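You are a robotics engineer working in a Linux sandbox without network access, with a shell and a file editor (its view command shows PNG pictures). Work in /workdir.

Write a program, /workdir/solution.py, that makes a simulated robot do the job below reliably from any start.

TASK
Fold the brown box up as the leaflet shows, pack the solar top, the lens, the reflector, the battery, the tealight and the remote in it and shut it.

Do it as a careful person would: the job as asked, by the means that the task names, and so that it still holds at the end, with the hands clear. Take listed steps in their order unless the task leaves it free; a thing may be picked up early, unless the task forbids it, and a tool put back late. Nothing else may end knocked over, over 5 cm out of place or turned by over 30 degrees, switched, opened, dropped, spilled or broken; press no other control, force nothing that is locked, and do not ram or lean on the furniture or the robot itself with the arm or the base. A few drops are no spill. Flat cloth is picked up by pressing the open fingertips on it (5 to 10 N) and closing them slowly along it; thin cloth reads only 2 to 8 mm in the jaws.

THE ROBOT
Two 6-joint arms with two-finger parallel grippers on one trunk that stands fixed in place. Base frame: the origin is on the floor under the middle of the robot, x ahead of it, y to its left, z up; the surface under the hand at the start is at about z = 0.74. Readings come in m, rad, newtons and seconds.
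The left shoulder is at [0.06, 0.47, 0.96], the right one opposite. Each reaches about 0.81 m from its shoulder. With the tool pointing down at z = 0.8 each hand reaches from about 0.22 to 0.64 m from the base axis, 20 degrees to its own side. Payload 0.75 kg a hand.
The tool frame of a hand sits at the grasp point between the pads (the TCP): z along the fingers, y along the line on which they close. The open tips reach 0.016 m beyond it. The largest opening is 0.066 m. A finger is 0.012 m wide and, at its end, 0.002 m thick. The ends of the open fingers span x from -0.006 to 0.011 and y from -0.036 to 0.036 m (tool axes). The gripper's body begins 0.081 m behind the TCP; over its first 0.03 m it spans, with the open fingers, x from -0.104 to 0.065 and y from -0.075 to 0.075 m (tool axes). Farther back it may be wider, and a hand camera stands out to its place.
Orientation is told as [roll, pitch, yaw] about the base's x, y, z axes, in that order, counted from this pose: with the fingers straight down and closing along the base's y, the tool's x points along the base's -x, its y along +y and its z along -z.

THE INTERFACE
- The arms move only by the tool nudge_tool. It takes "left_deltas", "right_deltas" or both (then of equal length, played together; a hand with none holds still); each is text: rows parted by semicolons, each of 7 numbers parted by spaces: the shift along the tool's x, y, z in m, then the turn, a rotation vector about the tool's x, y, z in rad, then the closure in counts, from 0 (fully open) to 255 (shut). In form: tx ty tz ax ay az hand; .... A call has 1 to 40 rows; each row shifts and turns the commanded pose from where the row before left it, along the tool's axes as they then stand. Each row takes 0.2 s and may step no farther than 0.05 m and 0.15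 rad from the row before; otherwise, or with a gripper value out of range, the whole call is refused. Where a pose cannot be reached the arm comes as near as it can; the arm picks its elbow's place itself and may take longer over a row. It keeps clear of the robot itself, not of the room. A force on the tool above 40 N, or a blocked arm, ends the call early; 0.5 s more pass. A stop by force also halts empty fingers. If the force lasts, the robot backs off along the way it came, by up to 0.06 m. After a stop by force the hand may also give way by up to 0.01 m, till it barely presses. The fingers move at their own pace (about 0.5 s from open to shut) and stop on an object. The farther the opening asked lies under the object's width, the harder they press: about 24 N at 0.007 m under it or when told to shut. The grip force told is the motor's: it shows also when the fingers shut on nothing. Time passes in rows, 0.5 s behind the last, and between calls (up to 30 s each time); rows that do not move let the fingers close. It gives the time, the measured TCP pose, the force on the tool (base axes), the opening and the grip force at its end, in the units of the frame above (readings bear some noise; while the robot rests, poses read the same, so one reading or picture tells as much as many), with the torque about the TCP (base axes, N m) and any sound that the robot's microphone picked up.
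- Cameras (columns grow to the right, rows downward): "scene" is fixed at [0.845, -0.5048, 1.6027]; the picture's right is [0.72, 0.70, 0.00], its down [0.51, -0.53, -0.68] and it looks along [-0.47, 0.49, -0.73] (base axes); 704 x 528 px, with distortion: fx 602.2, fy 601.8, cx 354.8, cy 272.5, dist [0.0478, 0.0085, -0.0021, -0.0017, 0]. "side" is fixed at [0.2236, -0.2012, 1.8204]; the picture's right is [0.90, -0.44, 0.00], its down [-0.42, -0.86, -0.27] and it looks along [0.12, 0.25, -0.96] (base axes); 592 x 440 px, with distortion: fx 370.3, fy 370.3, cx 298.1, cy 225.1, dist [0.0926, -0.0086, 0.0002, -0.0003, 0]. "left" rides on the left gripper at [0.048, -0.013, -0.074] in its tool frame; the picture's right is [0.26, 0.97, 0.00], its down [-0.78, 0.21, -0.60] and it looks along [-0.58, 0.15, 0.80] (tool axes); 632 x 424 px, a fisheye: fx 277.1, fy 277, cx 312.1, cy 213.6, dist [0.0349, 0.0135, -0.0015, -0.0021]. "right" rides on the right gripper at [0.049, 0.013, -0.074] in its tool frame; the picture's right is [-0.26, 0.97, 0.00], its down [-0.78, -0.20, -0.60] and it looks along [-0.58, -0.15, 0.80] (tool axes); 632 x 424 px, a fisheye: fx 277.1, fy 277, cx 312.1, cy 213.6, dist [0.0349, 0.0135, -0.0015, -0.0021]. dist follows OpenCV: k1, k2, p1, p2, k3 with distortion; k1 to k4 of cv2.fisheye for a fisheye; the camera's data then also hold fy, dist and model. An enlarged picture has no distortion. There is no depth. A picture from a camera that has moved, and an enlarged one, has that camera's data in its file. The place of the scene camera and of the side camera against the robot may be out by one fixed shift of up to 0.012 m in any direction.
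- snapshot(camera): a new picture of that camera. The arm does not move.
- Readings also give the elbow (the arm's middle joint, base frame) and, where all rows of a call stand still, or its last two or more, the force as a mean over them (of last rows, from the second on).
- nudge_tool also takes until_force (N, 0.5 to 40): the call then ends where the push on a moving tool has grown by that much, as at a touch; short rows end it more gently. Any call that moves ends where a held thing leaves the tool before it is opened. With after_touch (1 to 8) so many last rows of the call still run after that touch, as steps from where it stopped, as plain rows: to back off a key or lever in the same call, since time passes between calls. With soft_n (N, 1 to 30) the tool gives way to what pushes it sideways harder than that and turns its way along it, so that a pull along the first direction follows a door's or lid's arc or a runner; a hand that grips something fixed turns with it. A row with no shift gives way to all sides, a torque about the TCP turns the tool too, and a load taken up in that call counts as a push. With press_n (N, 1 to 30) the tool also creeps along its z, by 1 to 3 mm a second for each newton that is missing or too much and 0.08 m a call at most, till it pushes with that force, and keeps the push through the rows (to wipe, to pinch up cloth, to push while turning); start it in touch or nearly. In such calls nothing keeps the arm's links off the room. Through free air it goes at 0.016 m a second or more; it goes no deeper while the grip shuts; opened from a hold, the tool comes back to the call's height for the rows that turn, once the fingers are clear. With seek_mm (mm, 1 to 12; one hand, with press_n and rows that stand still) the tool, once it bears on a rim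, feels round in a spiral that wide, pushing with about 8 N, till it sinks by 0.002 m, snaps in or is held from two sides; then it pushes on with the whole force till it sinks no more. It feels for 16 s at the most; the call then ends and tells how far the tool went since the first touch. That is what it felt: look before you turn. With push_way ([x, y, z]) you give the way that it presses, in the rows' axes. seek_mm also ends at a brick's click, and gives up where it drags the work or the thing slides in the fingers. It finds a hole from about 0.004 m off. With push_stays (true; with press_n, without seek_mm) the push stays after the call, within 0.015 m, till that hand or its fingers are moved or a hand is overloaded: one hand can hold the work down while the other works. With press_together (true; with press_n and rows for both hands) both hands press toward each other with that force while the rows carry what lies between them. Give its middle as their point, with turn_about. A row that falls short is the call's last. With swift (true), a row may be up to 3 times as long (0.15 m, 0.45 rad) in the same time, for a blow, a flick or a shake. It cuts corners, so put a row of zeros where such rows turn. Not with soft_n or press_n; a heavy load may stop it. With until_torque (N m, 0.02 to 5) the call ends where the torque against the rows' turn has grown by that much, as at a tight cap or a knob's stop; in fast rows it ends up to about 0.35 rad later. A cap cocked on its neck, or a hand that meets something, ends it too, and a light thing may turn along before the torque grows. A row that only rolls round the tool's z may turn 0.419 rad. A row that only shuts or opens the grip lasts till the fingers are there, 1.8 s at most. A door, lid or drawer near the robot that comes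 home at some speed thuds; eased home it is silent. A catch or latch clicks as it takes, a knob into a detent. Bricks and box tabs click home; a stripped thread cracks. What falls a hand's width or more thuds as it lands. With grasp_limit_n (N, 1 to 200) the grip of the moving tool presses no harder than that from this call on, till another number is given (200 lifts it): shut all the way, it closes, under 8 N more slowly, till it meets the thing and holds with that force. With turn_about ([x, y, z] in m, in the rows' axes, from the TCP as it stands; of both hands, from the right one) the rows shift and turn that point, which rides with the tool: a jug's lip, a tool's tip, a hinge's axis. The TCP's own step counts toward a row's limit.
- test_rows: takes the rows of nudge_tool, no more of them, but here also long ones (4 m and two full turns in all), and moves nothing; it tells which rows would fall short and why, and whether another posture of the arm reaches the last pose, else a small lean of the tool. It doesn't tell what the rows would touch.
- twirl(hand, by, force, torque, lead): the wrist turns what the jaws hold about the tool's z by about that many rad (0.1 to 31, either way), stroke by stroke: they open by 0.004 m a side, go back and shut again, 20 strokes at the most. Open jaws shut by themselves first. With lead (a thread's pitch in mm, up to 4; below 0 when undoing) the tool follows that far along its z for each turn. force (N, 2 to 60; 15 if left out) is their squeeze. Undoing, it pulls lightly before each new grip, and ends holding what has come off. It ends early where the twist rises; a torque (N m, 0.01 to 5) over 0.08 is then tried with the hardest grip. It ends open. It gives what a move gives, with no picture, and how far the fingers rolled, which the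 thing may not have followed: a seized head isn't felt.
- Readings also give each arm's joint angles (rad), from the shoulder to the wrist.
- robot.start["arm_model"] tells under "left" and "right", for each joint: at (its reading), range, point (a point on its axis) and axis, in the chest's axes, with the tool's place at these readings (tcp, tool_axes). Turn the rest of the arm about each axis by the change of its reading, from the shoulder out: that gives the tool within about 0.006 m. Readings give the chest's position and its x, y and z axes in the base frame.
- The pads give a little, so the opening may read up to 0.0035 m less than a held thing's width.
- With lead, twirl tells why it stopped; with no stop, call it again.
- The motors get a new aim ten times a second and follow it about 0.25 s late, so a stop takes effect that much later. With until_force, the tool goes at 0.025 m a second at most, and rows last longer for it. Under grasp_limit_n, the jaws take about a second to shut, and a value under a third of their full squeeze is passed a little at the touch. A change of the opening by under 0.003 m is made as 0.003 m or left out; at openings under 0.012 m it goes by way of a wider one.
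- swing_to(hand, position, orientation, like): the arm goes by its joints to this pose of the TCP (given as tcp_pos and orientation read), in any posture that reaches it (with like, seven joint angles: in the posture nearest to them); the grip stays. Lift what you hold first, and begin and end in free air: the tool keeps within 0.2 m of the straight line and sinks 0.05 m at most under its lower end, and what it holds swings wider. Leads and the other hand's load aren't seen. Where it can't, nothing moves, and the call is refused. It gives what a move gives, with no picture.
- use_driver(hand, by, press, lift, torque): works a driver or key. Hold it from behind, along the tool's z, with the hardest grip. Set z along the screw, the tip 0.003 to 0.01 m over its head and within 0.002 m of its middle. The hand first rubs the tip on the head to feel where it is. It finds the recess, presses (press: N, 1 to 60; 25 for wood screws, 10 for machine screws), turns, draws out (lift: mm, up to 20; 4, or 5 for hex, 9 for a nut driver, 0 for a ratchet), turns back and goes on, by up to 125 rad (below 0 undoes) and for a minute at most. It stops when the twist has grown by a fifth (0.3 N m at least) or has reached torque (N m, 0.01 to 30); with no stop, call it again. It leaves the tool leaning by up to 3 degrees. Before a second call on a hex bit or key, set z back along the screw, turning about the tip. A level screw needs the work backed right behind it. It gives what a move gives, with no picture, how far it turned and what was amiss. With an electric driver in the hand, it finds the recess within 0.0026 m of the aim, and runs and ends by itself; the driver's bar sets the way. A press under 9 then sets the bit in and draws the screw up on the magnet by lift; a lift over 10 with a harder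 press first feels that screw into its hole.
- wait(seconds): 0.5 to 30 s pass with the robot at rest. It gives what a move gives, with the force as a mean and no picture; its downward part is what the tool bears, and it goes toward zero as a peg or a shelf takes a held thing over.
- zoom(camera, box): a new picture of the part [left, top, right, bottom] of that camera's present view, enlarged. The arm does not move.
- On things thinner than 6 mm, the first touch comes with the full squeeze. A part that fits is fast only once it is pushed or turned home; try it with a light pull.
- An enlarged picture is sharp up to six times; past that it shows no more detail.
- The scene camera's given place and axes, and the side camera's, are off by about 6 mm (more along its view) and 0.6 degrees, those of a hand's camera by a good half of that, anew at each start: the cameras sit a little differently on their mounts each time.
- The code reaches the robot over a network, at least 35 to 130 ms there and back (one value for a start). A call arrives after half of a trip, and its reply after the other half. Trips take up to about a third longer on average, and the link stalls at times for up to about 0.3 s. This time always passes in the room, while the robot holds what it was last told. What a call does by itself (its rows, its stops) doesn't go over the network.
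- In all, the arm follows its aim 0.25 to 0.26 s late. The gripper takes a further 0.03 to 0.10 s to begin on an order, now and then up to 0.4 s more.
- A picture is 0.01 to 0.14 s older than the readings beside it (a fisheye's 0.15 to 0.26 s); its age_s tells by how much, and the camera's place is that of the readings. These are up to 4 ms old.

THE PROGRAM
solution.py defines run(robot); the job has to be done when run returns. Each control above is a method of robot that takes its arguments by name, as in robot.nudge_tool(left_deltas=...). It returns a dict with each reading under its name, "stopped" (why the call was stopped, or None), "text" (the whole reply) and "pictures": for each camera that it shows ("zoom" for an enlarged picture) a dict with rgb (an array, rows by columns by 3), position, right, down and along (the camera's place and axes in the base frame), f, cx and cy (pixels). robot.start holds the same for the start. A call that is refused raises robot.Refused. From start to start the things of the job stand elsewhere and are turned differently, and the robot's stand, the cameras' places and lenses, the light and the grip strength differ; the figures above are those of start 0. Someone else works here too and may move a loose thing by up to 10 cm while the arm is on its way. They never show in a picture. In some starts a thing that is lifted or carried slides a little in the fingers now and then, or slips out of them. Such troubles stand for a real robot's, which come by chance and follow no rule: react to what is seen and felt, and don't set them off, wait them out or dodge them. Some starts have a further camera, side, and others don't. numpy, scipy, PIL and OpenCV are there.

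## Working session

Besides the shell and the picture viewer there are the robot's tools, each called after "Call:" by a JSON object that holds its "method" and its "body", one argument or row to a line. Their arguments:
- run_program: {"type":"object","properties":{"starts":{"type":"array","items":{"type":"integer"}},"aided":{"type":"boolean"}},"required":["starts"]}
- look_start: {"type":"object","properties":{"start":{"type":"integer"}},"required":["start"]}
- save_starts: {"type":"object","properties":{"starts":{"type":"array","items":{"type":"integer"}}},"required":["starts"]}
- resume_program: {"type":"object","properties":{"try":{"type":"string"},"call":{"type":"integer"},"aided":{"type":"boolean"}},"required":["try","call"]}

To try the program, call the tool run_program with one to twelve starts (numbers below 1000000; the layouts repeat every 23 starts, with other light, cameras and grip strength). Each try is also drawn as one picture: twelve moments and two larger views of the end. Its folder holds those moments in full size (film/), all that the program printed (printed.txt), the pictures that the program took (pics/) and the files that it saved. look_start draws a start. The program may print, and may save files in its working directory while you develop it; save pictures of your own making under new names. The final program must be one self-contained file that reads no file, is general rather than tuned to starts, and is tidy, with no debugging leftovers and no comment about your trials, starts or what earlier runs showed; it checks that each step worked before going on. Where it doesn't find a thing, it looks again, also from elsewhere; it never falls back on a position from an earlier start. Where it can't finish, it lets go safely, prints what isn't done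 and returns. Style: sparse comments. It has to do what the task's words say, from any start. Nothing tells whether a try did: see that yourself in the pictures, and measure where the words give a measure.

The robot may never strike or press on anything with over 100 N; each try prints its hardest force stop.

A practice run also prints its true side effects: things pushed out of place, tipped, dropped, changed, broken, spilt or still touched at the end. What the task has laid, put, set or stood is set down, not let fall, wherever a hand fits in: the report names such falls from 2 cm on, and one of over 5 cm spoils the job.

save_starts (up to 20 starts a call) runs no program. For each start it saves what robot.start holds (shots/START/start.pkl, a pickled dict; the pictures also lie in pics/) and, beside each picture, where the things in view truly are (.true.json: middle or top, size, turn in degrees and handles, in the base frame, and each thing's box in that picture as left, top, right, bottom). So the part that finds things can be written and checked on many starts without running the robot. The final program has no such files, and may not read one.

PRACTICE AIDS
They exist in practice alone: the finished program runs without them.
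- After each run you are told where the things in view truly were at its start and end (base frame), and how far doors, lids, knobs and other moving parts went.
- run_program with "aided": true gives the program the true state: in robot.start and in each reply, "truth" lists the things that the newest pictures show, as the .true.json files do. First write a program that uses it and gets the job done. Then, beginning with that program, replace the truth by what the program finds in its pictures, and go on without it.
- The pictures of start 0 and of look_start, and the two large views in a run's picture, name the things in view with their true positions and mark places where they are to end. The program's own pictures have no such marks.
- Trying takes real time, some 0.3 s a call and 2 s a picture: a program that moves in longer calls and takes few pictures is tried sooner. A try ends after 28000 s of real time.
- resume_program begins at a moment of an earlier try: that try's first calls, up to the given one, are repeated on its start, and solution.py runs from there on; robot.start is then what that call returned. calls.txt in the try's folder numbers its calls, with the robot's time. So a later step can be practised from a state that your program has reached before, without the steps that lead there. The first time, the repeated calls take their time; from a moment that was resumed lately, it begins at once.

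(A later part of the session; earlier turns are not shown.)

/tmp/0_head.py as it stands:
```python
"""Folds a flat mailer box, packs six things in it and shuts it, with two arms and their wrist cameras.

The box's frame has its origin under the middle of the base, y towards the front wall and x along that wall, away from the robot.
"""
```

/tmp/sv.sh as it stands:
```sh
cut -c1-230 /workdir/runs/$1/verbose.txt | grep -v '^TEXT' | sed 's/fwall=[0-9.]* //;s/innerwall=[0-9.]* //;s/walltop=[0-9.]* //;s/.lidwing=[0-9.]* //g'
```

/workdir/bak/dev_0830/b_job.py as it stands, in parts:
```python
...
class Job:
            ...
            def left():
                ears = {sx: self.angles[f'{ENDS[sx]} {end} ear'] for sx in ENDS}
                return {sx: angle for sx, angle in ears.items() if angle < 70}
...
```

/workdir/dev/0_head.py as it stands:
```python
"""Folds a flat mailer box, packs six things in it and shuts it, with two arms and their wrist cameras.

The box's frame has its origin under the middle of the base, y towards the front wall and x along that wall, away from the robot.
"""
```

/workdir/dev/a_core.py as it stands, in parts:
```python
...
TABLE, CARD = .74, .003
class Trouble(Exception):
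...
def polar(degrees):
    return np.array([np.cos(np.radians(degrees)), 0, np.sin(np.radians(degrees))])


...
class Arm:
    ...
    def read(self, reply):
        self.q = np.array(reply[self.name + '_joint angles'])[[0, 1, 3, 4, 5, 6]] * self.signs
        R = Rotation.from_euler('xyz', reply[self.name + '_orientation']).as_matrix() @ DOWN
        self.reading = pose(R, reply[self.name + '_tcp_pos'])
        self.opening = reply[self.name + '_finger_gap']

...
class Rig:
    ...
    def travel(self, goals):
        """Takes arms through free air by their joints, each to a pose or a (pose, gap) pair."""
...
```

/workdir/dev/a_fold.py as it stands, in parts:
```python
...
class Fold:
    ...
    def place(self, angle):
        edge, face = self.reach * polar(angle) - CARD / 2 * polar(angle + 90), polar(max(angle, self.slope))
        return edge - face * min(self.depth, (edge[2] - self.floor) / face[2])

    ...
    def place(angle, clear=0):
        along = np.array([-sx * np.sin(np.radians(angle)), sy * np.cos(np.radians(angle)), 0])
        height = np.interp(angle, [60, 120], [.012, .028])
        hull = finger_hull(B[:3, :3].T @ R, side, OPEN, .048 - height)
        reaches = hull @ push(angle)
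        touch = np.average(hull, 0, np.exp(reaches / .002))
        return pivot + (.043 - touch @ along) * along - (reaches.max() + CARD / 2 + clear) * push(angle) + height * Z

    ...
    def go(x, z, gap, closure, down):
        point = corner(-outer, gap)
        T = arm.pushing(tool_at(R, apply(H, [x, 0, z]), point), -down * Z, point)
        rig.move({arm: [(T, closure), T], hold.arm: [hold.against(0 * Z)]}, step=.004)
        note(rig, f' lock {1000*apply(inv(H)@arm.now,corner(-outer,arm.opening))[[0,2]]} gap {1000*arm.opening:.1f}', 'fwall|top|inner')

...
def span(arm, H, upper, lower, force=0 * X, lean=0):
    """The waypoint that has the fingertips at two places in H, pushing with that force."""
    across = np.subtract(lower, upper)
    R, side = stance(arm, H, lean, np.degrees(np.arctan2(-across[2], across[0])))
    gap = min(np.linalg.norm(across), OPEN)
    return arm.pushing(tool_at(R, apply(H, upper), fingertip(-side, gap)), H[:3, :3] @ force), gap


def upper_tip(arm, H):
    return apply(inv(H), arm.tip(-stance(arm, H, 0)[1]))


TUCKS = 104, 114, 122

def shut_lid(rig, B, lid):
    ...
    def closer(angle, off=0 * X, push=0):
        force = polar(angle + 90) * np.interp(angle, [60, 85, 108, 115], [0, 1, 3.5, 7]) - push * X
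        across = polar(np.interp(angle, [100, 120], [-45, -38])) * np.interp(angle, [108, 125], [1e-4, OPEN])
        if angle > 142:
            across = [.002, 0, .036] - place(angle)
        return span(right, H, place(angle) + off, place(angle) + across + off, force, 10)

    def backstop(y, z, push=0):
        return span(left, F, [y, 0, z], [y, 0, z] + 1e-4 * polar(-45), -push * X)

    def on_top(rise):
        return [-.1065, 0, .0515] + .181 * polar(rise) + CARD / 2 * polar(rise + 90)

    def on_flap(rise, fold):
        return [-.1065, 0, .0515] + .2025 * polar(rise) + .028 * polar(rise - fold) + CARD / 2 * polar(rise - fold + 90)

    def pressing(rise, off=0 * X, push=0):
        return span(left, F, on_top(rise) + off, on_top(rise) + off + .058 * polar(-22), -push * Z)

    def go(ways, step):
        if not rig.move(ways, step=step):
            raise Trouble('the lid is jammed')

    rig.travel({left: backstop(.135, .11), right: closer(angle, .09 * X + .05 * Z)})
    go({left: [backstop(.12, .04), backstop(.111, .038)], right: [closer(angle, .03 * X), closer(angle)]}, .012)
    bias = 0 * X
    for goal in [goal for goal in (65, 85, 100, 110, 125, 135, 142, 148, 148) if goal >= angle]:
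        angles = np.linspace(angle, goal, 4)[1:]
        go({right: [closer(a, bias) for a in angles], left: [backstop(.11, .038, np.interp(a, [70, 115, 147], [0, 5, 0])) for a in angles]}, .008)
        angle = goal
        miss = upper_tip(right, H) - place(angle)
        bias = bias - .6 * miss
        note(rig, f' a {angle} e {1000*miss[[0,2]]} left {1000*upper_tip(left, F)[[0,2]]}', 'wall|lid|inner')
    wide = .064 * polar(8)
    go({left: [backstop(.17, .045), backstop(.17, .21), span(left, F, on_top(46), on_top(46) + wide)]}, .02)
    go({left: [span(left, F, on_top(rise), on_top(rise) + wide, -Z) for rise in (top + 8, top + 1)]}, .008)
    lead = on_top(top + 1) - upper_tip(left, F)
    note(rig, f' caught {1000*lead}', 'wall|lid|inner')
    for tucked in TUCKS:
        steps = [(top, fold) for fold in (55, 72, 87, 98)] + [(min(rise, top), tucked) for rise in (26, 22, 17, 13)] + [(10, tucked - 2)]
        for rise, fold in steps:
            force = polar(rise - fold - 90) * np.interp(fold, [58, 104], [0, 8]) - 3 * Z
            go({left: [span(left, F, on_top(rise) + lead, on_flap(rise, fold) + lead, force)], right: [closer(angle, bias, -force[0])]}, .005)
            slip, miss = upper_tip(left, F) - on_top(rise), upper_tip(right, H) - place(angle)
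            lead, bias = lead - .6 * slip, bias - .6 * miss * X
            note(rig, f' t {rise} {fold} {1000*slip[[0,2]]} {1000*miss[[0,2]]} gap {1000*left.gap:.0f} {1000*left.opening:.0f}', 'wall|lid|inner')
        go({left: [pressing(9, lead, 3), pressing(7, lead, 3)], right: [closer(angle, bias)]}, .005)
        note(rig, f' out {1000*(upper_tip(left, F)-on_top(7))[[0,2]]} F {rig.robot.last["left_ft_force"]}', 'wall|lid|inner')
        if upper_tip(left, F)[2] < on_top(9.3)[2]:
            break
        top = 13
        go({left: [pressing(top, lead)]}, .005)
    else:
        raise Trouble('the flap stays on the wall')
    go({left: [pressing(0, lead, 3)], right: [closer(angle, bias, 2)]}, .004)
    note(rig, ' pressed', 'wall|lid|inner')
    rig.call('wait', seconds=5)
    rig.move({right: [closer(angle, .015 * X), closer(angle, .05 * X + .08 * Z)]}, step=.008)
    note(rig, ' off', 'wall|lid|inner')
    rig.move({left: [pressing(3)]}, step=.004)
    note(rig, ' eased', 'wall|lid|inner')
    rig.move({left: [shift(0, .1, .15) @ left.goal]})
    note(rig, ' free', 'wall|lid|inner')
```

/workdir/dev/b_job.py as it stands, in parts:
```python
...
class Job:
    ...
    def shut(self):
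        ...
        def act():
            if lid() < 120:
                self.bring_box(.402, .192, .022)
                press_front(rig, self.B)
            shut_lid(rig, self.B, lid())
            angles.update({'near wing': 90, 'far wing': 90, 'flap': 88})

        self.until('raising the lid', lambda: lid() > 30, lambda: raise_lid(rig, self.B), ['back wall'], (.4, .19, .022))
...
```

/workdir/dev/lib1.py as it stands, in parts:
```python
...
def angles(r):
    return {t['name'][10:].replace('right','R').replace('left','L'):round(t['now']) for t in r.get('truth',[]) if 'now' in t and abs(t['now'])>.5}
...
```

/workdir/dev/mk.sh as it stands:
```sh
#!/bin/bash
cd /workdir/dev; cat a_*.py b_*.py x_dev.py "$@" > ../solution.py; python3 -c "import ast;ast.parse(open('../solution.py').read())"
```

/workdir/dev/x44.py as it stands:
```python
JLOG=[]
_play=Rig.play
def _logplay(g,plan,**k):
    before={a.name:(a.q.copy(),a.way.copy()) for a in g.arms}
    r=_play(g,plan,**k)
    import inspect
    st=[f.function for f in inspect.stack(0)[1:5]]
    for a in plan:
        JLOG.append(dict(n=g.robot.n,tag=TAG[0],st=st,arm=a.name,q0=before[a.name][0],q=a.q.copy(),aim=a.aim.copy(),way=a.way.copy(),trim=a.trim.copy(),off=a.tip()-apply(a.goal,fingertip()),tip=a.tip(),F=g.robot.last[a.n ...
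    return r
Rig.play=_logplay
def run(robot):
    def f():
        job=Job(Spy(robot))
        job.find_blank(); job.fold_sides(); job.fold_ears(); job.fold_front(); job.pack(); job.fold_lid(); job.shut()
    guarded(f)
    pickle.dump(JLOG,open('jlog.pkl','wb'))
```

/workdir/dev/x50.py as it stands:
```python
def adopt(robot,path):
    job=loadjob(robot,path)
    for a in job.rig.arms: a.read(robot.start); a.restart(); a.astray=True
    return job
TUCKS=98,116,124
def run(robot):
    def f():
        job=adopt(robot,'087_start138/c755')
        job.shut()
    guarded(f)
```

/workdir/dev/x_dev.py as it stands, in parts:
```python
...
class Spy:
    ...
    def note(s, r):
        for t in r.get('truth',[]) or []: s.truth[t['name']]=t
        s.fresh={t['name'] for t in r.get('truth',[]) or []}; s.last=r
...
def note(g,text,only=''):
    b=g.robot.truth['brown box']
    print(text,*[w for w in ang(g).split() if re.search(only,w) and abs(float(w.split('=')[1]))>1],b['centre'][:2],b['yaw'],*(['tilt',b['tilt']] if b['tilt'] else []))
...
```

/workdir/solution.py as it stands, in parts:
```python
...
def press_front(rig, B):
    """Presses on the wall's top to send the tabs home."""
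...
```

Call:
{"method": "resume_program", "body": {
  "try": "087_start138",
  "call": 755,
  "aided": true
}}

```text
start 138: the program ran to its end; ended at 1803 s after 74 calls; force stops 1, the hardest at 40 N; side effects: none; picture: runs/090_start138/film.png
truly, at the start (base frame, m): brown box middle [0.43, -0.061, 0.741], turned 153.0 degrees; solar top middle [0.338, 0.207, 0.75], turned 3.0 degrees; brown box inside top [0.429, -0.063, 0.743], turned 153.0 degrees; lens middle [0.348, 0.302, 0.751], turned -2.0 degrees; reflector middle [0.427, 0.265, 0.752], turned -17.0 degrees; battery middle [0.442, 0.379, 0.748], turned 27.0 degrees; tealight middle [0.549, 0.189, 0.753], turned -6.0 degrees; remote middle [0.527, 0.342, 0.748], turned 18.0 degrees; brown box right side middle [0.317, -0.003, 0.741], turned to 0.0 degrees (shut 90.0, open 0.0); brown box right back ear middle [0.256, -0.12, 0.741], turned to 0.0 degrees (shut 90.0, open 0.0); brown box right front ear middle [0.378, 0.115, 0.741], turned to -0.0 degrees (shut 90.0, open 0.0); brown box back wall middle [0.369, -0.179, 0.741], turned to -0.0 degrees (shut 90.0, open 0.0); brown box front wall middle [0.491, 0.056, 0.741], turned to -0.0 degrees (shut 90.0, open 0.0); brown box wall top middle [0.504, 0.082, 0.741], turned to -0.0 degrees (shut 90.0, open 0.0); stock carton middle [0.485, 0.695, 0.765], turned -91.0 degrees; brown box right lid wing middle [0.205, -0.24, 0.741], turned to 0.0 degrees (shut 90.0, open 0.0)
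truly, at the end (base frame, m): brown box middle [0.44, 0.199, 0.741], turned 178.0 degrees; solar top middle [0.477, 0.121, 0.753], turned -5.0 degrees; brown box inside top [0.44, 0.198, 0.743], turned 178.0 degrees; lens middle [0.397, 0.123, 0.754], turned -37.0 degrees; reflector middle [0.479, 0.169, 0.755], turned -33.0 degrees; battery middle [0.399, 0.174, 0.751], turned 87.0 degrees; tealight middle [0.404, 0.22, 0.756], turned -36.0 degrees; remote middle [0.481, 0.22, 0.751], turned -91.0 degrees; brown box right lid wing middle [0.345, 0.189, 0.832], turned to 95.8 degrees (shut 90.0, open 0.0); brown box right side middle [0.338, 0.203, 0.767], turned to 89.8 degrees (shut 90.0, open 0.0); brown box lid flap middle [0.442, 0.277, 0.909], turned to 13.0 degrees (shut 90.0, open 0.0); brown box wall top middle [0.443, 0.303, 0.793], turned to 88.1 degrees (shut 90.0, open 0.0); brown box lid middle [0.439, 0.172, 0.847], turned to 63.9 degrees (shut 90.0, open 0.0); brown box inner wall middle [0.443, 0.299, 0.768], turned to 91.1 degrees (shut 90.0, open 0.0); brown box front wall middle [0.443, 0.306, 0.767], turned to 89.4 degrees (shut 90.0, open 0.0); brown box right back ear middle [0.364, 0.098, 0.767], turned to 89.2 degrees (shut 90.0, open 0.0)
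truly, parts that move: brown box right side turns from 90 (shut) to 0 (open) degrees: 0 at the start, 0 to 89.9 on the way, 89.8 at the end; brown box right back ear turns from 90 (shut) to 0 (open) degrees: 0 at the start, 0 to 90.1 on the way, 89.2 at the end; brown box right front ear turns from 90 (shut) to 0 (open) degrees: -0 at the start, -0 to -0 on the way, -0 at the end; brown box back wall turns from 90 (shut) to 0 (open) degrees: -0 at the start, -0 to 90.5 on the way, 83.3 at the end; brown box front wall turns from 90 (shut) to 0 (open) degrees: -0 at the start, -0 to 90.5 on the way, 89.4 at the end; brown box wall top turns from 90 (shut) to 0 (open) degrees: -0 at the start, -0 to 88.3 on the way, 88.1 at the end; brown box right lid wing turns from 90 (shut) to 0 (open) degrees: 0 at the start, 0 to 95.8 on the way, 95.8 at the end; brown box lid flap turns from 90 (shut) to 0 (open) degrees: 55.7 at the start, -4.6 to 91 on the way, 13 at the end
FAILED shutting the lid: Trouble('shutting the lid did not work')
```

```bash
/tmp/sv.sh 090_start138 | tail -n +14
```

```text
 a 148 e [ 0.5 -2.8] left [111.4  37.1] lidflap=55.5 lid=54.9 bwall=90.5 [0.41, 0.21] 180.0
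 caught [ 0.2 -1.6 -0.3] lidflap=55.5 lid=59.4 bwall=90.5 [0.411, 0.211] 180.0
 t 28 55 [ 2.8 -2.8] [ 1.1 -2.8] gap 45 45 lidflap=60.0 lid=61.6 bwall=90.4 [0.411, 0.212] 180.0
 t 28 72 [-0.5 -2.2] [-2.  -0.9] gap 42 42 lidflap=66.2 lid=66.7 bwall=86.4 [0.411, 0.208] 180.0
 t 28 87 [-1.6  0.1] [-1.  -3.3] gap 38 40 lidflap=77.2 lid=68.5 bwall=84.4 [0.411, 0.208] 180.0
 t 28 98 [-3.3 -0.3] [-0.8 -4.2] gap 35 37 lidflap=91.0 lid=68.6 bwall=84.4 [0.411, 0.208] 180.0
 t 26 98 [-2.4 -0.3] [-0.8 -4.2] gap 35 37 lidflap=90.3 lid=70.1 bwall=84.7 [0.411, 0.207] 180.0
 t 22 98 [-1.5  0.9] [-0.7 -3.5] gap 35 37 lidflap=86.9 lid=73.3 bwall=85.3 [0.411, 0.207] 180.0
 t 17 98 [-0.6  2. ] [-1.1 -3.9] gap 35 37 lidflap=84.7 lid=77.4 bwall=86.0 [0.411, 0.206] 179.0
 t 13 98 [ 0.5 -0.1] [-1.4 -2.4] gap 35 37 lidflap=84.6 lid=81.2 bwall=86.5 [0.411, 0.206] 179.0
 t 10 96 [-1.2  5.8] [ 0.2 -4.8] gap 36 38 lidflap=86.0 lid=81.3 bwall=86.5 [0.412, 0.205] 179.0
 out [ 5.9 -4.9] F [0.3, 0.0, 4.5] lidflap=56.2 lid=83.7 bwall=90.4 [0.412, 0.204] 179.0
 pressed lidflap=1.7 lid=91.2 bwall=87.9 [0.412, 0.204] 179.0
 off lidflap=-4.6 lid=91.4 bwall=87.9 [0.412, 0.204] 179.0
 eased lidflap=12.7 lid=89.4 bwall=87.3 [0.412, 0.204] 179.0
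 free lidflap=13.9 lid=63.1 bwall=83.0 [0.412, 0.204] 179.0
 q81 [-0 1 0.0] fwall=89/89 walltop=90/88 innerwall=90/91 bwall=84/0 lid=62/63 flap=16/14 Nside=92/90 Nwing=95/96 Nbear=86/89 Fside=83/0 Fbear=79/0 @0.412,0.205,-1
## shutting the lid 1 call 799
shutting the lid 1JUMP tealight 800 [0.376, 0.257, 0.756] [0.394, 0.264, 0.756] 0.145
JUMP remote 800 [0.454, 0.257, 0.751] [0.471, 0.256, 0.751] 0.168
 a 65 e [-0.9 -0.6] left [111.4  37. ] lidflap=17.3 lid=62.5 [0.426, 0.204] 175.0
 a 85 e [-1.7  1.4] left [108.2  37.7] lidflap=17.3 lid=61.8 [0.425, 0.201] 175.0
 a 100 e [-3.3  1.6] left [105.5  37.9] lid=61.1 bwall=82.4 [0.425, 0.199] 176.0
 a 110 e [-1.8 -1.2] left [104.3  39.2] lid=60.7 bwall=82.2 [0.425, 0.198] 176.0
 a 125 e [-0.7 -4. ] left [106.6  37.8] lid=60.6 bwall=82.2 [0.425, 0.198] 176.0
 a 135 e [ 2.1 -4.5] left [108.6  36.5] lid=60.8 bwall=82.2 [0.425, 0.198] 176.0
 a 142 e [ 1.2 -3.3] left [109.7  36.3] lid=64.6 bwall=83.4 [0.425, 0.198] 176.0
 a 148 e [ 2.4 -3. ] left [112.1  35.9] lid=66.4 bwall=83.9 [0.426, 0.202] 176.0
 a 148 e [ 1.1 -1. ] left [112.1  35.9] lid=66.2 bwall=83.9 [0.426, 0.202] 176.0
 caught [-1.  -2.8  1.5] lidflap=17.3 lid=67.7 bwall=84.2 [0.426, 0.202] 176.0
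 t 28 55 [12.  -0.4] [ 2.1 -1.3] gap 45 47 lidflap=21.8 lid=69.7 bwall=84.6 [0.43, 0.198] 175.0
 t 28 72 [11.5  0. ] [ 1.8 -1.8] gap 42 46 lidflap=33.1 lid=69.8 bwall=84.6 [0.431, 0.198] 175.0
 t 28 87 [11.   1.8] [ 5.  -2.7] gap 38 42 lidflap=39.6 lid=73.6 bwall=85.3 [0.436, 0.197] 175.0 tilt 5
 t 28 98 [ 3.8 -2. ] [ 8.1 -6.7] gap 35 41 lidflap=46.2 lid=87.4 bwall=87.1 [0.437, 0.196] 178.0 tilt 21
JUMP battery 817 [0.397, 0.194, 0.789] [0.397, 0.171, 0.778] 0.077
JUMP tealight 817 [0.402, 0.244, 0.813] [0.401, 0.212, 0.798] 0.113
JUMP remote 817 [0.479, 0.243, 0.808] [0.479, 0.215, 0.794] 0.139
stopped: stopped in row 2 (right hand): the force on the tool passed its limit at 40 N (the readings are from after the stop); the commanded pose is now the measured one
While shutting the lid: the lid is jammed
resync left [-0. -0. -0.  0.  0. -0.]
resync right [ 0. -0.  0. -0. -0.  0.]
 q81 [0 3 0.0] @0.440,0.202,-2
Traceback (most recent call last):
  File "solution.py", line 1744, in guarded
    try: f(); end='DONE'
         ~^^
  File "solution.py", line 1772, in f
    job.shut()
    ~~~~~~~~^^
  File "solution.py", line 1565, in shut
    self.until('shutting the lid', lambda: lid() > 174 and angles['flap'] > 45, act, ['back wall', 'flap'], tries=2)
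    ~~~~~~~~~~^^^^^^^^^^^^^^^^^^^^^^^^^^^^^^^^^^^^^^^^^^^^^^^^^^^^^^^^^^^^^^^^^^^^^^^^^^^^^^^^^^^^^^^^^^^^^^^^^^^^^^
  File "solution.py", line 1389, in until
    raise Trouble(what + ' did not work')
<run_path>.Trouble: shutting the lid did not work
```

```bash
cd /workdir/dev; python3 - <<'E'
s=open('a_fold.py').read()
a=s.index("    for tucked in TUCKS:"); b=s.index("    go({left: [pressing(0, lead, 3)]")
s=s[:a]+'''    tuck(*[(top, fold) for fold in (55, 72, 87, 98)], *[(min(rise, top), TUCKS[0] - less) for rise, less in ((26, 4), (22, 0), (17, 0))])
    for fold in TUCKS:
        if tuck((14, fold - 2), (13, fold), (9, fold - 2)):
            break
    go({left: [pressing(8, lead, 3)], right: [closer(angle, bias)]}, .005)
    note(rig, ' out', 'wall|lid|inner')
'''+s[b:]
s=s.replace('''            raise Trouble('the lid is jammed')

''','''            raise Trouble('the lid is jammed')

    def tuck(*steps):
        """Takes the lid and its flap through these angles. False where the flap's edge comes to stand on the wall."""
        nonlocal lead, bias
        for rise, fold in steps:
            force = polar(rise - fold - 90) * np.interp(fold, [58, 104], [0, 8]) - 3 * Z
            go({left: [span(left, F, on_top(rise) + lead, on_flap(rise, fold) + lead, force)], right: [closer(angle, bias, -force[0])]}, .005)
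            slip, miss = upper_tip(left, F) - on_top(rise), upper_tip(right, H) - place(angle)
            note(rig, f' t {rise} {fold} {1000*slip[[0,2]]} {1000*miss[[0,2]]} gap {1000*left.gap:.0f} {1000*left.opening:.0f}', 'wall|lid|inner')
            if rise < 12 and slip[2] > .0045:
                return False
            lead, bias = lead - .6 * slip, bias - .6 * miss * X
        return True

''')
s=s.replace('''        return [-.1065, 0, .0515] + .2025 * polar(rise) + .028 * polar(rise - fold) + CARD / 2 * polar(rise - fold + 90)
''','''        reach = np.interp(rise, [9, 13], [.025, .028])
        return [-.1065, 0, .0515] + .2025 * polar(rise) + reach * polar(rise - fold) + CARD / 2 * polar(rise - fold + 90)
''')
s=s.replace('''    rig.travel({left: backstop(.135, .11), right: closer(angle, .09 * X + .05 * Z)})
    go({left: [backstop(.12, .04), backstop(.111, .038)], right: [closer(angle, .03 * X), closer(angle)]}, .012)
''','''    rig.travel({left: backstop(.18, .21), right: closer(angle, .09 * X + .05 * Z)})
    go({left: [backstop(.15, .08)]}, .025)
    go({left: [backstop(.12, .04), backstop(.111, .038)], right: [closer(angle, .03 * X), closer(angle)]}, .012)
''')
s=s.replace('TUCKS = 104, 114, 122','TUCKS = 111, 121, 130')
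open('a_fold.py','w').write(s)
E
sed -i 's/^TUCKS=.*/TUCKS=98,112,124/' x50.py; ./mk.sh x50.py
```

```text
(no output)
```

Call:
{"method": "resume_program", "body": {
  "try": "087_start138",
  "call": 755,
  "aided": true
}}

```text
start 138: the program ran to its end; ended at 1740 s after 49 calls; force stops 0; side effects: none; picture: runs/091_start138/film.png
truly, at the start (base frame, m): brown box middle [0.43, -0.061, 0.741], turned 153.0 degrees; solar top middle [0.338, 0.207, 0.75], turned 3.0 degrees; brown box inside top [0.429, -0.063, 0.743], turned 153.0 degrees; lens middle [0.348, 0.302, 0.751], turned -2.0 degrees; reflector middle [0.427, 0.265, 0.752], turned -17.0 degrees; battery middle [0.442, 0.379, 0.748], turned 27.0 degrees; tealight middle [0.549, 0.189, 0.753], turned -6.0 degrees; remote middle [0.527, 0.342, 0.748], turned 18.0 degrees; brown box right side middle [0.317, -0.003, 0.741], turned to 0.0 degrees (shut 90.0, open 0.0); brown box right back ear middle [0.256, -0.12, 0.741], turned to 0.0 degrees (shut 90.0, open 0.0); brown box right front ear middle [0.378, 0.115, 0.741], turned to -0.0 degrees (shut 90.0, open 0.0); brown box back wall middle [0.369, -0.179, 0.741], turned to -0.0 degrees (shut 90.0, open 0.0); brown box front wall middle [0.491, 0.056, 0.741], turned to -0.0 degrees (shut 90.0, open 0.0); brown box wall top middle [0.504, 0.082, 0.741], turned to -0.0 degrees (shut 90.0, open 0.0); stock carton middle [0.485, 0.695, 0.765], turned -91.0 degrees; brown box right lid wing middle [0.205, -0.24, 0.741], turned to 0.0 degrees (shut 90.0, open 0.0)
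truly, at the end (base frame, m): brown box middle [0.411, 0.204, 0.741], turned 179.0 degrees; solar top middle [0.449, 0.139, 0.753], turned -6.0 degrees; brown box inside top [0.411, 0.203, 0.743], turned 179.0 degrees; lens middle [0.369, 0.138, 0.754], turned -35.0 degrees; reflector middle [0.452, 0.193, 0.755], turned -34.0 degrees; battery middle [0.372, 0.204, 0.751], turned 88.0 degrees; tealight middle [0.376, 0.258, 0.756], turned -37.0 degrees; remote middle [0.453, 0.257, 0.751], turned -90.0 degrees; brown box right side middle [0.31, 0.207, 0.767], turned to 89.8 degrees (shut 90.0, open 0.0); brown box right lid wing middle [0.316, 0.203, 0.772], turned to 95.8 degrees (shut 90.0, open 0.0); brown box wall top middle [0.414, 0.308, 0.793], turned to 87.6 degrees (shut 90.0, open 0.0); brown box lid flap middle [0.414, 0.3, 0.77], turned to 87.0 degrees (shut 90.0, open 0.0); brown box inner wall middle [0.414, 0.304, 0.768], turned to 91.6 degrees (shut 90.0, open 0.0); brown box front wall middle [0.414, 0.311, 0.767], turned to 89.4 degrees (shut 90.0, open 0.0); brown box lid middle [0.411, 0.197, 0.792], turned to 92.7 degrees (shut 90.0, open 0.0); brown box right back ear middle [0.336, 0.103, 0.767], turned to 89.5 degrees (shut 90.0, open 0.0)
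truly, parts that move: brown box right side turns from 90 (shut) to 0 (open) degrees: 0 at the start, 0 to 89.9 on the way, 89.8 at the end; brown box right back ear turns from 90 (shut) to 0 (open) degrees: 0 at the start, 0 to 90.1 on the way, 89.5 at the end; brown box right front ear turns from 90 (shut) to 0 (open) degrees: -0 at the start, -0 to -0 on the way, -0 at the end; brown box back wall turns from 90 (shut) to 0 (open) degrees: -0 at the start, -0 to 90.5 on the way, 87.6 at the end; brown box front wall turns from 90 (shut) to 0 (open) degrees: -0 at the start, -0 to 90.5 on the way, 89.4 at the end; brown box wall top turns from 90 (shut) to 0 (open) degrees: -0 at the start, -0 to 87.6 on the way, 87.6 at the end; brown box right lid wing turns from 90 (shut) to 0 (open) degrees: 0 at the start, 0 to 95.8 on the way, 95.8 at the end; brown box lid flap turns from 90 (shut) to 0 (open) degrees: 55.7 at the start, 55.6 to 97.9 on the way, 87 at the end
DONE
```

```bash
/tmp/sv.sh 091_start138 | tail -n +14
```

```text
 a 148 e [ 0.7 -3.3] left [109.9  36.1] lidflap=55.6 lid=56.5 bwall=90.5 [0.409, 0.209] 180.0
 caught [ 1.3 -0.8  0.8] lidflap=55.6 lid=59.5 bwall=90.5 [0.41, 0.21] 180.0
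 t 28 55 [ 3. -1.] [ 1.  -1.5] gap 45 45 lidflap=57.0 lid=61.2 bwall=90.4 [0.41, 0.211] 180.0
 t 28 72 [ 0.5 -1.9] [-2.2  0. ] gap 42 42 lidflap=65.3 lid=66.8 bwall=86.2 [0.41, 0.208] 180.0
 t 28 87 [-1.8  0. ] [-2.4 -0.3] gap 38 40 lidflap=82.4 lid=65.9 bwall=86.4 [0.41, 0.208] 180.0
 t 28 98 [-3.5 -1. ] [-1.6 -2.1] gap 35 37 lidflap=93.4 lid=68.3 bwall=84.4 [0.41, 0.208] 180.0
 t 26 94 [-1.7  0.4] [-0.6 -2.8] gap 36 37 lidflap=86.9 lid=69.6 bwall=84.6 [0.41, 0.208] 180.0
 t 22 98 [-0.9  0.9] [-0.7 -2.8] gap 35 37 lidflap=86.2 lid=73.1 bwall=85.3 [0.411, 0.206] 179.0
 t 17 98 [-0.5  1. ] [-1.  -2.9] gap 35 37 lidflap=86.0 lid=77.4 bwall=86.0 [0.411, 0.206] 179.0
 t 14 96 [-1.3 -0.7] [ 0.7 -5.6] gap 36 37 lidflap=84.9 lid=80.2 bwall=86.4 [0.411, 0.205] 179.0
 t 13 98 [0.3 0.5] [-0.5 -3.5] gap 35 37 lidflap=83.6 lid=80.8 bwall=86.7 [0.411, 0.205] 179.0
 t 9 96 [-1.2  8.7] [ 0.3 -3.4] gap 33 36 lidflap=84.6 lid=81.4 bwall=86.4 [0.412, 0.205] 179.0
 t 14 110 [0.5 1.3] [-0.8 -3. ] gap 31 32 lidflap=97.0 lid=79.6 bwall=86.3 [0.412, 0.205] 179.0
 t 13 112 [0.3 1.4] [-0.2 -4.1] gap 31 32 lidflap=97.9 lid=80.0 bwall=86.3 [0.412, 0.205] 179.0
 t 9 110 [0.9 0.2] [-0.  -3.1] gap 29 30 lidflap=95.6 lid=83.9 bwall=86.8 [0.411, 0.205] 179.0
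 out lidflap=90.9 lid=84.9 bwall=86.9 [0.411, 0.204] 179.0
 pressed lidflap=87.4 lid=92.3 bwall=87.5 [0.411, 0.204] 179.0
 off lidflap=87.1 lid=92.6 bwall=87.6 [0.411, 0.204] 179.0
 eased lidflap=87.0 lid=92.7 bwall=87.6 [0.411, 0.204] 179.0
 free lid=92.7 bwall=87.6 [0.411, 0.204] 179.0
 q87 [-1 1 -0.4] fwall=89/89 walltop=90/88 innerwall=90/92 bwall=89/0 lid=91/93 flap=112/87 Nside=91/90 Nwing=90/96 Nbear=87/90 @0.410,0.205,-1
```

```bash
cd /workdir/dev; python3 - <<'E'
s=open('b_job.py').read()
s=s.replace('''                press_front(rig, self.B)
            shut_lid''','''                press_front(rig, self.B)
            elif angles['flap'] < 40:
                raise Trouble('the flap has come unfolded')
            shut_lid''')
open('b_job.py','w').write(s)
E
sed -n '/^def flush/,$p' dry.py | head -40; python3 dry.py 14 2>&1 | tail -25 | cut -c1-200; ./mk.sh x44.py; mkdir -p ../bak/dev_2020; cp 0_head.py a_*.py b_*.py ../bak/dev_2020/
```

```text
def flush():
    keys=sorted({k for r in ROWS for k in r}); bad=[]
    for k in keys:
        v=min(r[k] for r in ROWS if k in r)
        if v[0]<v[1]: bad.append(f'{k}={v[0]:.3f}')
    if bad: builtins.print(' ',TAG[0],*bad)
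    ROWS.clear()
def tag(job,what,a): flush(); TAG[0]=what
def note(*a): pass
def glance(*a): pass
S=int(sys.argv[1]); TR={}
for f in glob.glob(f'/workdir/shots/{S}/pics/*.true.json'):
    for t in json.load(open(f))['things']: TR[t['name']]=t
OFF=pose(rot(Z,float(sys.argv[4])),[float(sys.argv[2]),float(sys.argv[3]),0]) if len(sys.argv)>2 else np.eye(4)
def report(*a): pass
record=report_item=report
def track(views,B,A,moved,doubtful=()):
    w=TAG[0]; A=dict(A)
    for n in moved: A[n]=13 if 'creasing' in w else 95
    if 'side up' in w: A[moved[1]]=A[moved[2]]=-38
    if 'front wall' in moved and 'creasing' not in w: A['wall top']=90
    if 'tabs' in w: JOB.rig.clicks+=1
    if 'raising' in w: A['back wall']=35; A['lid']=15
    if 'shut' in w: A['lid']=A['back wall']=90
    return (WHERE[0] if WHERE else B),A,.9
WHERE=[]
oc,od=carry,drag
def carry(g,B,G): oc(g,B,G); WHERE[:]=[G@OFF]
def drag(g,B,G): od(g,B,G); WHERE[:]=[G@OFF]
def fit_box(v,B,A,**k): return B,A,.9
def match_item(view,item,near,reach,*a):
    n=[k for k in ITEMS if ITEMS[k] is item][0]; t=TR[n]; return .9,pose(rot(Z,t['yaw']),[*t['centre'][:2],.74])
Item.fills=lambda s,g: True
JOB=Job(Spy(Fake(S))); g=JOB.rig
t=TR['brown box']; JOB.B=pose(rot(Z,t['yaw']+180),[*t['centre'][:2],.74])
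for a,s in zip(g.arms,(1,-1)): g.travel({a:pose(DOWN,[.3,s*.42,1.0])})
try: JOB.survey(); JOB.fold_sides(); JOB.fold_ears(); JOB.fold_front(); JOB.pack(); JOB.fold_lid(); JOB.shut(); JOB.stand_clear()
finally: flush(); builtins.print(g.robot.n,'calls')
  creasing the near side l.keep=0.017 r.leaflet=0.028
  creasing the far side l.keep=0.024
  folding the near side up l.keep=0.025
  creasing the front wall hands=0.025
  folding the front wall hands=0.025
  seating the tabs l.fore=0.042 r.keep=0.021
  creasing the far wing l.joint=0.110
  folding the near wing in r.keep=0.025
  folding the flap in l.joint=0.112
562 calls
```

Call:
{"method": "run_program", "body": {
  "starts": [146,147,148,149,150,151,152,153,154,155,156,157],
  "aided": true
}}

```text
start 146: the program ran to its end; ended at 1723 s after 809 calls; force stops 0; side effects: none; picture: runs/092_start146/film.png
truly, at the start (base frame, m): brown box middle [0.41, -0.03, 0.741], turned 165.0 degrees; solar top middle [0.28, 0.269, 0.75], turned -10.0 degrees; brown box inside top [0.409, -0.031, 0.743], turned 165.0 degrees; lens middle [0.265, 0.374, 0.751], turned -22.0 degrees; reflector middle [0.406, 0.276, 0.752], turned -12.0 degrees; battery middle [0.393, 0.367, 0.748], turned -7.0 degrees; tealight middle [0.562, 0.226, 0.753], turned -6.0 degrees; remote middle [0.5, 0.35, 0.748], turned -16.0 degrees; brown box right side middle [0.287, 0.004, 0.741], turned to 0.0 degrees (shut 90.0, open 0.0); brown box right front ear middle [0.322, 0.132, 0.741], turned to -0.0 degrees (shut 90.0, open 0.0); brown box right back ear middle [0.252, -0.123, 0.741], turned to 0.0 degrees (shut 90.0, open 0.0); brown box front wall middle [0.445, 0.098, 0.741], turned to -0.0 degrees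 (shut 90.0, open 0.0); brown box wall top middle [0.452, 0.126, 0.741], turned to -0.0 degrees (shut 90.0, open 0.0); brown box back wall middle [0.374, -0.157, 0.741], turned to -0.0 degrees (shut 90.0, open 0.0); brown box inner wall middle [0.46, 0.153, 0.741], turned to 0.0 degrees (shut 90.0, open 0.0); brown box left side middle [0.532, -0.064, 0.741], turned to 0.0 degrees (shut 90.0, open 0.0)
truly, at the end (base frame, m): brown box middle [0.404, 0.206, 0.741], turned 178.0 degrees; solar top middle [0.441, 0.141, 0.753], turned -12.0 degrees; lens middle [0.36, 0.145, 0.754], turned -100.0 degrees; reflector middle [0.444, 0.196, 0.755], turned -29.0 degrees; battery middle [0.363, 0.208, 0.751], turned -94.0 degrees; tealight middle [0.367, 0.257, 0.756], turned -53.0 degrees; remote middle [0.447, 0.256, 0.751], turned -92.0 degrees; brown box right front ear middle [0.336, 0.312, 0.767], turned to 89.6 degrees (shut 90.0, open 0.0); brown box right side middle [0.303, 0.21, 0.767], turned to 90.4 degrees (shut 90.0, open 0.0); brown box right lid wing middle [0.309, 0.206, 0.771], turned to 94.0 degrees (shut 90.0, open 0.0); brown box wall top middle [0.408, 0.31, 0.793], turned to 89.8 degrees (shut 90.0, open 0.0); brown box lid flap middle [0.408, 0.302, 0.769], turned to 86.8 degrees (shut 90.0, open 0.0); brown box inner wall middle [0.408, 0.306, 0.767], turned to 89.4 degrees (shut 90.0, open 0.0); brown box lid middle [0.404, 0.199, 0.792], turned to 93.0 degrees (shut 90.0, open 0.0); brown box front wall middle [0.408, 0.313, 0.767], turned to 89.4 degrees (shut 90.0, open 0.0); brown box right back ear middle [0.328, 0.106, 0.767], turned to 89.5 degrees (shut 90.0, open 0.0)
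truly, parts that move: brown box right side turns from 90 (shut) to 0 (open) degrees: 0 at the start, 0 to 155.2 on the way, 90.4 at the end; brown box right front ear turns from 90 (shut) to 0 (open) degrees: -0 at the start, -59.8 to 157.2 on the way, 89.6 at the end; brown box right back ear turns from 90 (shut) to 0 (open) degrees: 0 at the start, -59.7 to 153 on the way, 89.5 at the end; brown box front wall turns from 90 (shut) to 0 (open) degrees: -0 at the start, -0.1 to 90.6 on the way, 89.4 at the end; brown box wall top turns from 90 (shut) to 0 (open) degrees: -0 at the start, -0 to 98.4 on the way, 89.8 at the end; brown box back wall turns from 90 (shut) to 0 (open) degrees: -0 at the start, -3.1 to 90.5 on the way, 87.6 at the end; brown box inner wall turns from 90 (shut) to 0 (open) degrees: 0 at the start, 0 to 110.1 on the way, 89.4 at the end; brown box left side turns from 90 (shut) to 0 (open) degrees: 0 at the start, 0 to 158.7 on the way, 90.2 at the end
DONE

start 147: the program ran to its end; ended at 1774 s after 819 calls; force stops 0; side effects: none; picture: runs/092_start147/film.png
truly, at the start (base frame, m): brown box middle [0.409, -0.054, 0.741], turned 161.0 degrees; solar top middle [0.319, 0.25, 0.75], turned 31.0 degrees; brown box inside top [0.409, -0.056, 0.743], turned 161.0 degrees; lens middle [0.34, 0.389, 0.751], turned -17.0 degrees; reflector middle [0.54, 0.197, 0.752], turned 15.0 degrees; battery middle [0.459, 0.392, 0.748], turned -10.0 degrees; tealight middle [0.477, 0.296, 0.753], turned 32.0 degrees; remote middle [0.587, 0.371, 0.748], turned -4.0 degrees; brown box right side middle [0.289, -0.013, 0.741], turned to 0.0 degrees (shut 90.0, open 0.0); brown box right front ear middle [0.331,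 0.112, 0.741], turned to -0.0 degrees (shut 90.0, open 0.0); brown box right back ear middle [0.247, -0.138, 0.741], turned to 0.0 degrees (shut 90.0, open 0.0); brown box front wall middle [0.452, 0.071, 0.741], turned to -0.0 degrees (shut 90.0, open 0.0); brown box back wall middle [0.367, -0.179, 0.741], turned to -0.0 degrees (shut 90.0, open 0.0); brown box wall top middle [0.461, 0.099, 0.741], turned to -0.0 degrees (shut 90.0, open 0.0); brown box inner wall middle [0.47, 0.125, 0.741], turned to 0.0 degrees (shut 90.0, open 0.0); brown box left side middle [0.53, -0.095, 0.741], turned to 0.0 degrees (shut 90.0, open 0.0)
truly, at the end (base frame, m): brown box middle [0.395, 0.201, 0.741], turned 177.0 degrees; solar top middle [0.434, 0.136, 0.753], turned 13.0 degrees; brown box inside top [0.395, 0.199, 0.743], turned 177.0 degrees; lens middle [0.352, 0.139, 0.754], turned -95.0 degrees; reflector middle [0.434, 0.19, 0.755], turned -33.0 degrees; battery middle [0.356, 0.2, 0.751], turned -95.0 degrees; tealight middle [0.361, 0.255, 0.756], turned -1.0 degrees; remote middle [0.442, 0.251, 0.751], turned -93.0 degrees; brown box right side middle [0.294, 0.206, 0.767], turned to 90.1 degrees (shut 90.0, open 0.0); brown box right lid wing middle [0.301, 0.201, 0.771], turned to 98.2 degrees (shut 90.0, open 0.0); brown box right front ear middle [0.328, 0.307, 0.767], turned to 89.6 degrees (shut 90.0, open 0.0); brown box wall top middle [0.4, 0.304, 0.793], turned to 86.4 degrees (shut 90.0, open 0.0); brown box lid middle [0.395, 0.194, 0.792], turned to 92.9 degrees (shut 90.0, open 0.0); brown box lid flap middle [0.4, 0.296, 0.77], turned to 86.8 degrees (shut 90.0, open 0.0); brown box inner wall middle [0.4, 0.3, 0.768], turned to 92.8 degrees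 (shut 90.0, open 0.0); brown box front wall middle [0.401, 0.307, 0.767], turned to 89.5 degrees (shut 90.0, open 0.0)
truly, parts that move: brown box right side turns from 90 (shut) to 0 (open) degrees: 0 at the start, -0.1 to 153.3 on the way, 90.1 at the end; brown box right front ear turns from 90 (shut) to 0 (open) degrees: -0 at the start, -53.9 to 155.3 on the way, 89.6 at the end; brown box right back ear turns from 90 (shut) to 0 (open) degrees: 0 at the start, -53.8 to 153.3 on the way, 89.5 at the end; brown box front wall turns from 90 (shut) to 0 (open) degrees: -0 at the start, -0.1 to 90.5 on the way, 89.5 at the end; brown box back wall turns from 90 (shut) to 0 (open) degrees: -0 at the start, -3.2 to 90.5 on the way, 87.6 at the end; brown box wall top turns from 90 (shut) to 0 (open) degrees: -0 at the start, -0 to 98.4 on the way, 86.4 at the end; brown box inner wall turns from 90 (shut) to 0 (open) degrees: 0 at the start, 0 to 110.4 on the way, 92.8 at the end; brown box left side turns from 90 (shut) to 0 (open) degrees: 0 at the start, 0 to 152.5 on the way, 90.2 at the end
DONE

start 148: the program ran to its end; ended at 1798 s after 837 calls; force stops 1, the hardest at 40 N; side effects: none; picture: runs/092_start148/film.png
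truly, at the start (base frame, m): brown box middle [0.476, -0.044, 0.741], turned -173.0 degrees; solar top middle [0.329, 0.22, 0.75], turned -15.0 degrees; brown box inside top [0.476, -0.046, 0.743], turned -173.0 degrees; lens middle [0.376, 0.339, 0.751], turned 28.0 degrees; reflector middle [0.475, 0.254, 0.752], turned -21.0 degrees; battery middle [0.469, 0.335, 0.748], turned -1.0 degrees; tealight middle [0.591, 0.251, 0.753], turned 26.0 degrees; remote middle [0.552, 0.328, 0.748], turned -13.0 degrees; brown box right front ear middle [0.335, 0.073, 0.741], turned to -0.0 degrees (shut 90.0, open 0.0); brown box right side middle [0.35, -0.058, 0.741], turned to 0.0 degrees (shut 90.0, open 0.0); stock carton middle [0.485, 0.645, 0.765], turned -91.0 degrees; brown box front wall middle [0.461, 0.087, 0.741], turned to -0.0 degrees (shut 90.0, open 0.0); brown box wall top middle [0.458, 0.116, 0.741], turned to -0.0 degrees (shut 90.0, open 0.0); brown box right back ear middle [0.365, -0.189, 0.741], turned to 0.0 degrees (shut 90.0, open 0.0); brown box inner wall middle [0.454, 0.144, 0.741], turned to 0.0 degrees (shut 90.0, open 0.0); brown box back wall middle [0.491, -0.175, 0.741], turned to -0.0 degrees (shut 90.0, open 0.0)
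truly, at the end (base frame, m): brown box middle [0.411, 0.203, 0.741], turned 179.0 degrees; solar top middle [0.449, 0.141, 0.753], turned -31.0 degrees; brown box inside top [0.411, 0.201, 0.743], turned 179.0 degrees; lens middle [0.371, 0.143, 0.754], turned -4.0 degrees; reflector middle [0.45, 0.191, 0.755], turned -52.0 degrees; battery middle [0.371, 0.201, 0.751], turned -92.0 degrees; tealight middle [0.375, 0.258, 0.756], turned -21.0 degrees; remote middle [0.455, 0.255, 0.751], turned -91.0 degrees; brown box right side middle [0.31, 0.205, 0.767], turned to 90.4 degrees (shut 90.0, open 0.0); brown box right lid wing middle [0.316, 0.202, 0.772], turned to 94.6 degrees (shut 90.0, open 0.0); brown box right front ear middle [0.342, 0.308, 0.767], turned to 89.6 degrees (shut 90.0, open 0.0); brown box wall top middle [0.414, 0.307, 0.793], turned to 88.5 degrees (shut 90.0, open 0.0); brown box lid flap middle [0.413, 0.298, 0.771], turned to 87.2 degrees (shut 90.0, open 0.0); brown box lid middle [0.411, 0.196, 0.792], turned to 92.5 degrees (shut 90.0, open 0.0); brown box inner wall middle [0.413, 0.303, 0.768], turned to 90.7 degrees (shut 90.0, open 0.0); brown box front wall middle [0.414, 0.31, 0.767], turned to 89.4 degrees (shut 90.0, open 0.0)
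truly, parts that move: brown box right front ear turns from 90 (shut) to 0 (open) degrees: -0 at the start, -71.7 to 156.1 on the way, 89.6 at the end; brown box right side turns from 90 (shut) to 0 (open) degrees: 0 at the start, -0.1 to 158.9 on the way, 90.4 at the end; brown box front wall turns from 90 (shut) to 0 (open) degrees: -0 at the start, -0.1 to 90.6 on the way, 89.4 at the end; brown box wall top turns from 90 (shut) to 0 (open) degrees: -0 at the start, -0 to 98.6 on the way, 88.5 at the end; brown box right back ear turns from 90 (shut) to 0 (open) degrees: 0 at the start, -71.7 to 153.5 on the way, 89.5 at the end; brown box inner wall turns from 90 (shut) to 0 (open) degrees: 0 at the start, 0 to 110 on the way, 90.7 at the end; brown box back wall turns from 90 (shut) to 0 (open) degrees: -0 at the start, -3.1 to 90.5 on the way, 87.6 at the end; brown box right lid wing turns from 90 (shut) to 0 (open) degrees: 0 at the start, 0 to 170.9 on the way, 94.6 at the end
DONE

start 149: the program ran to its end; ended at 1715 s after 801 calls; force stops 0; side effects: none; picture: runs/092_start149/film.png
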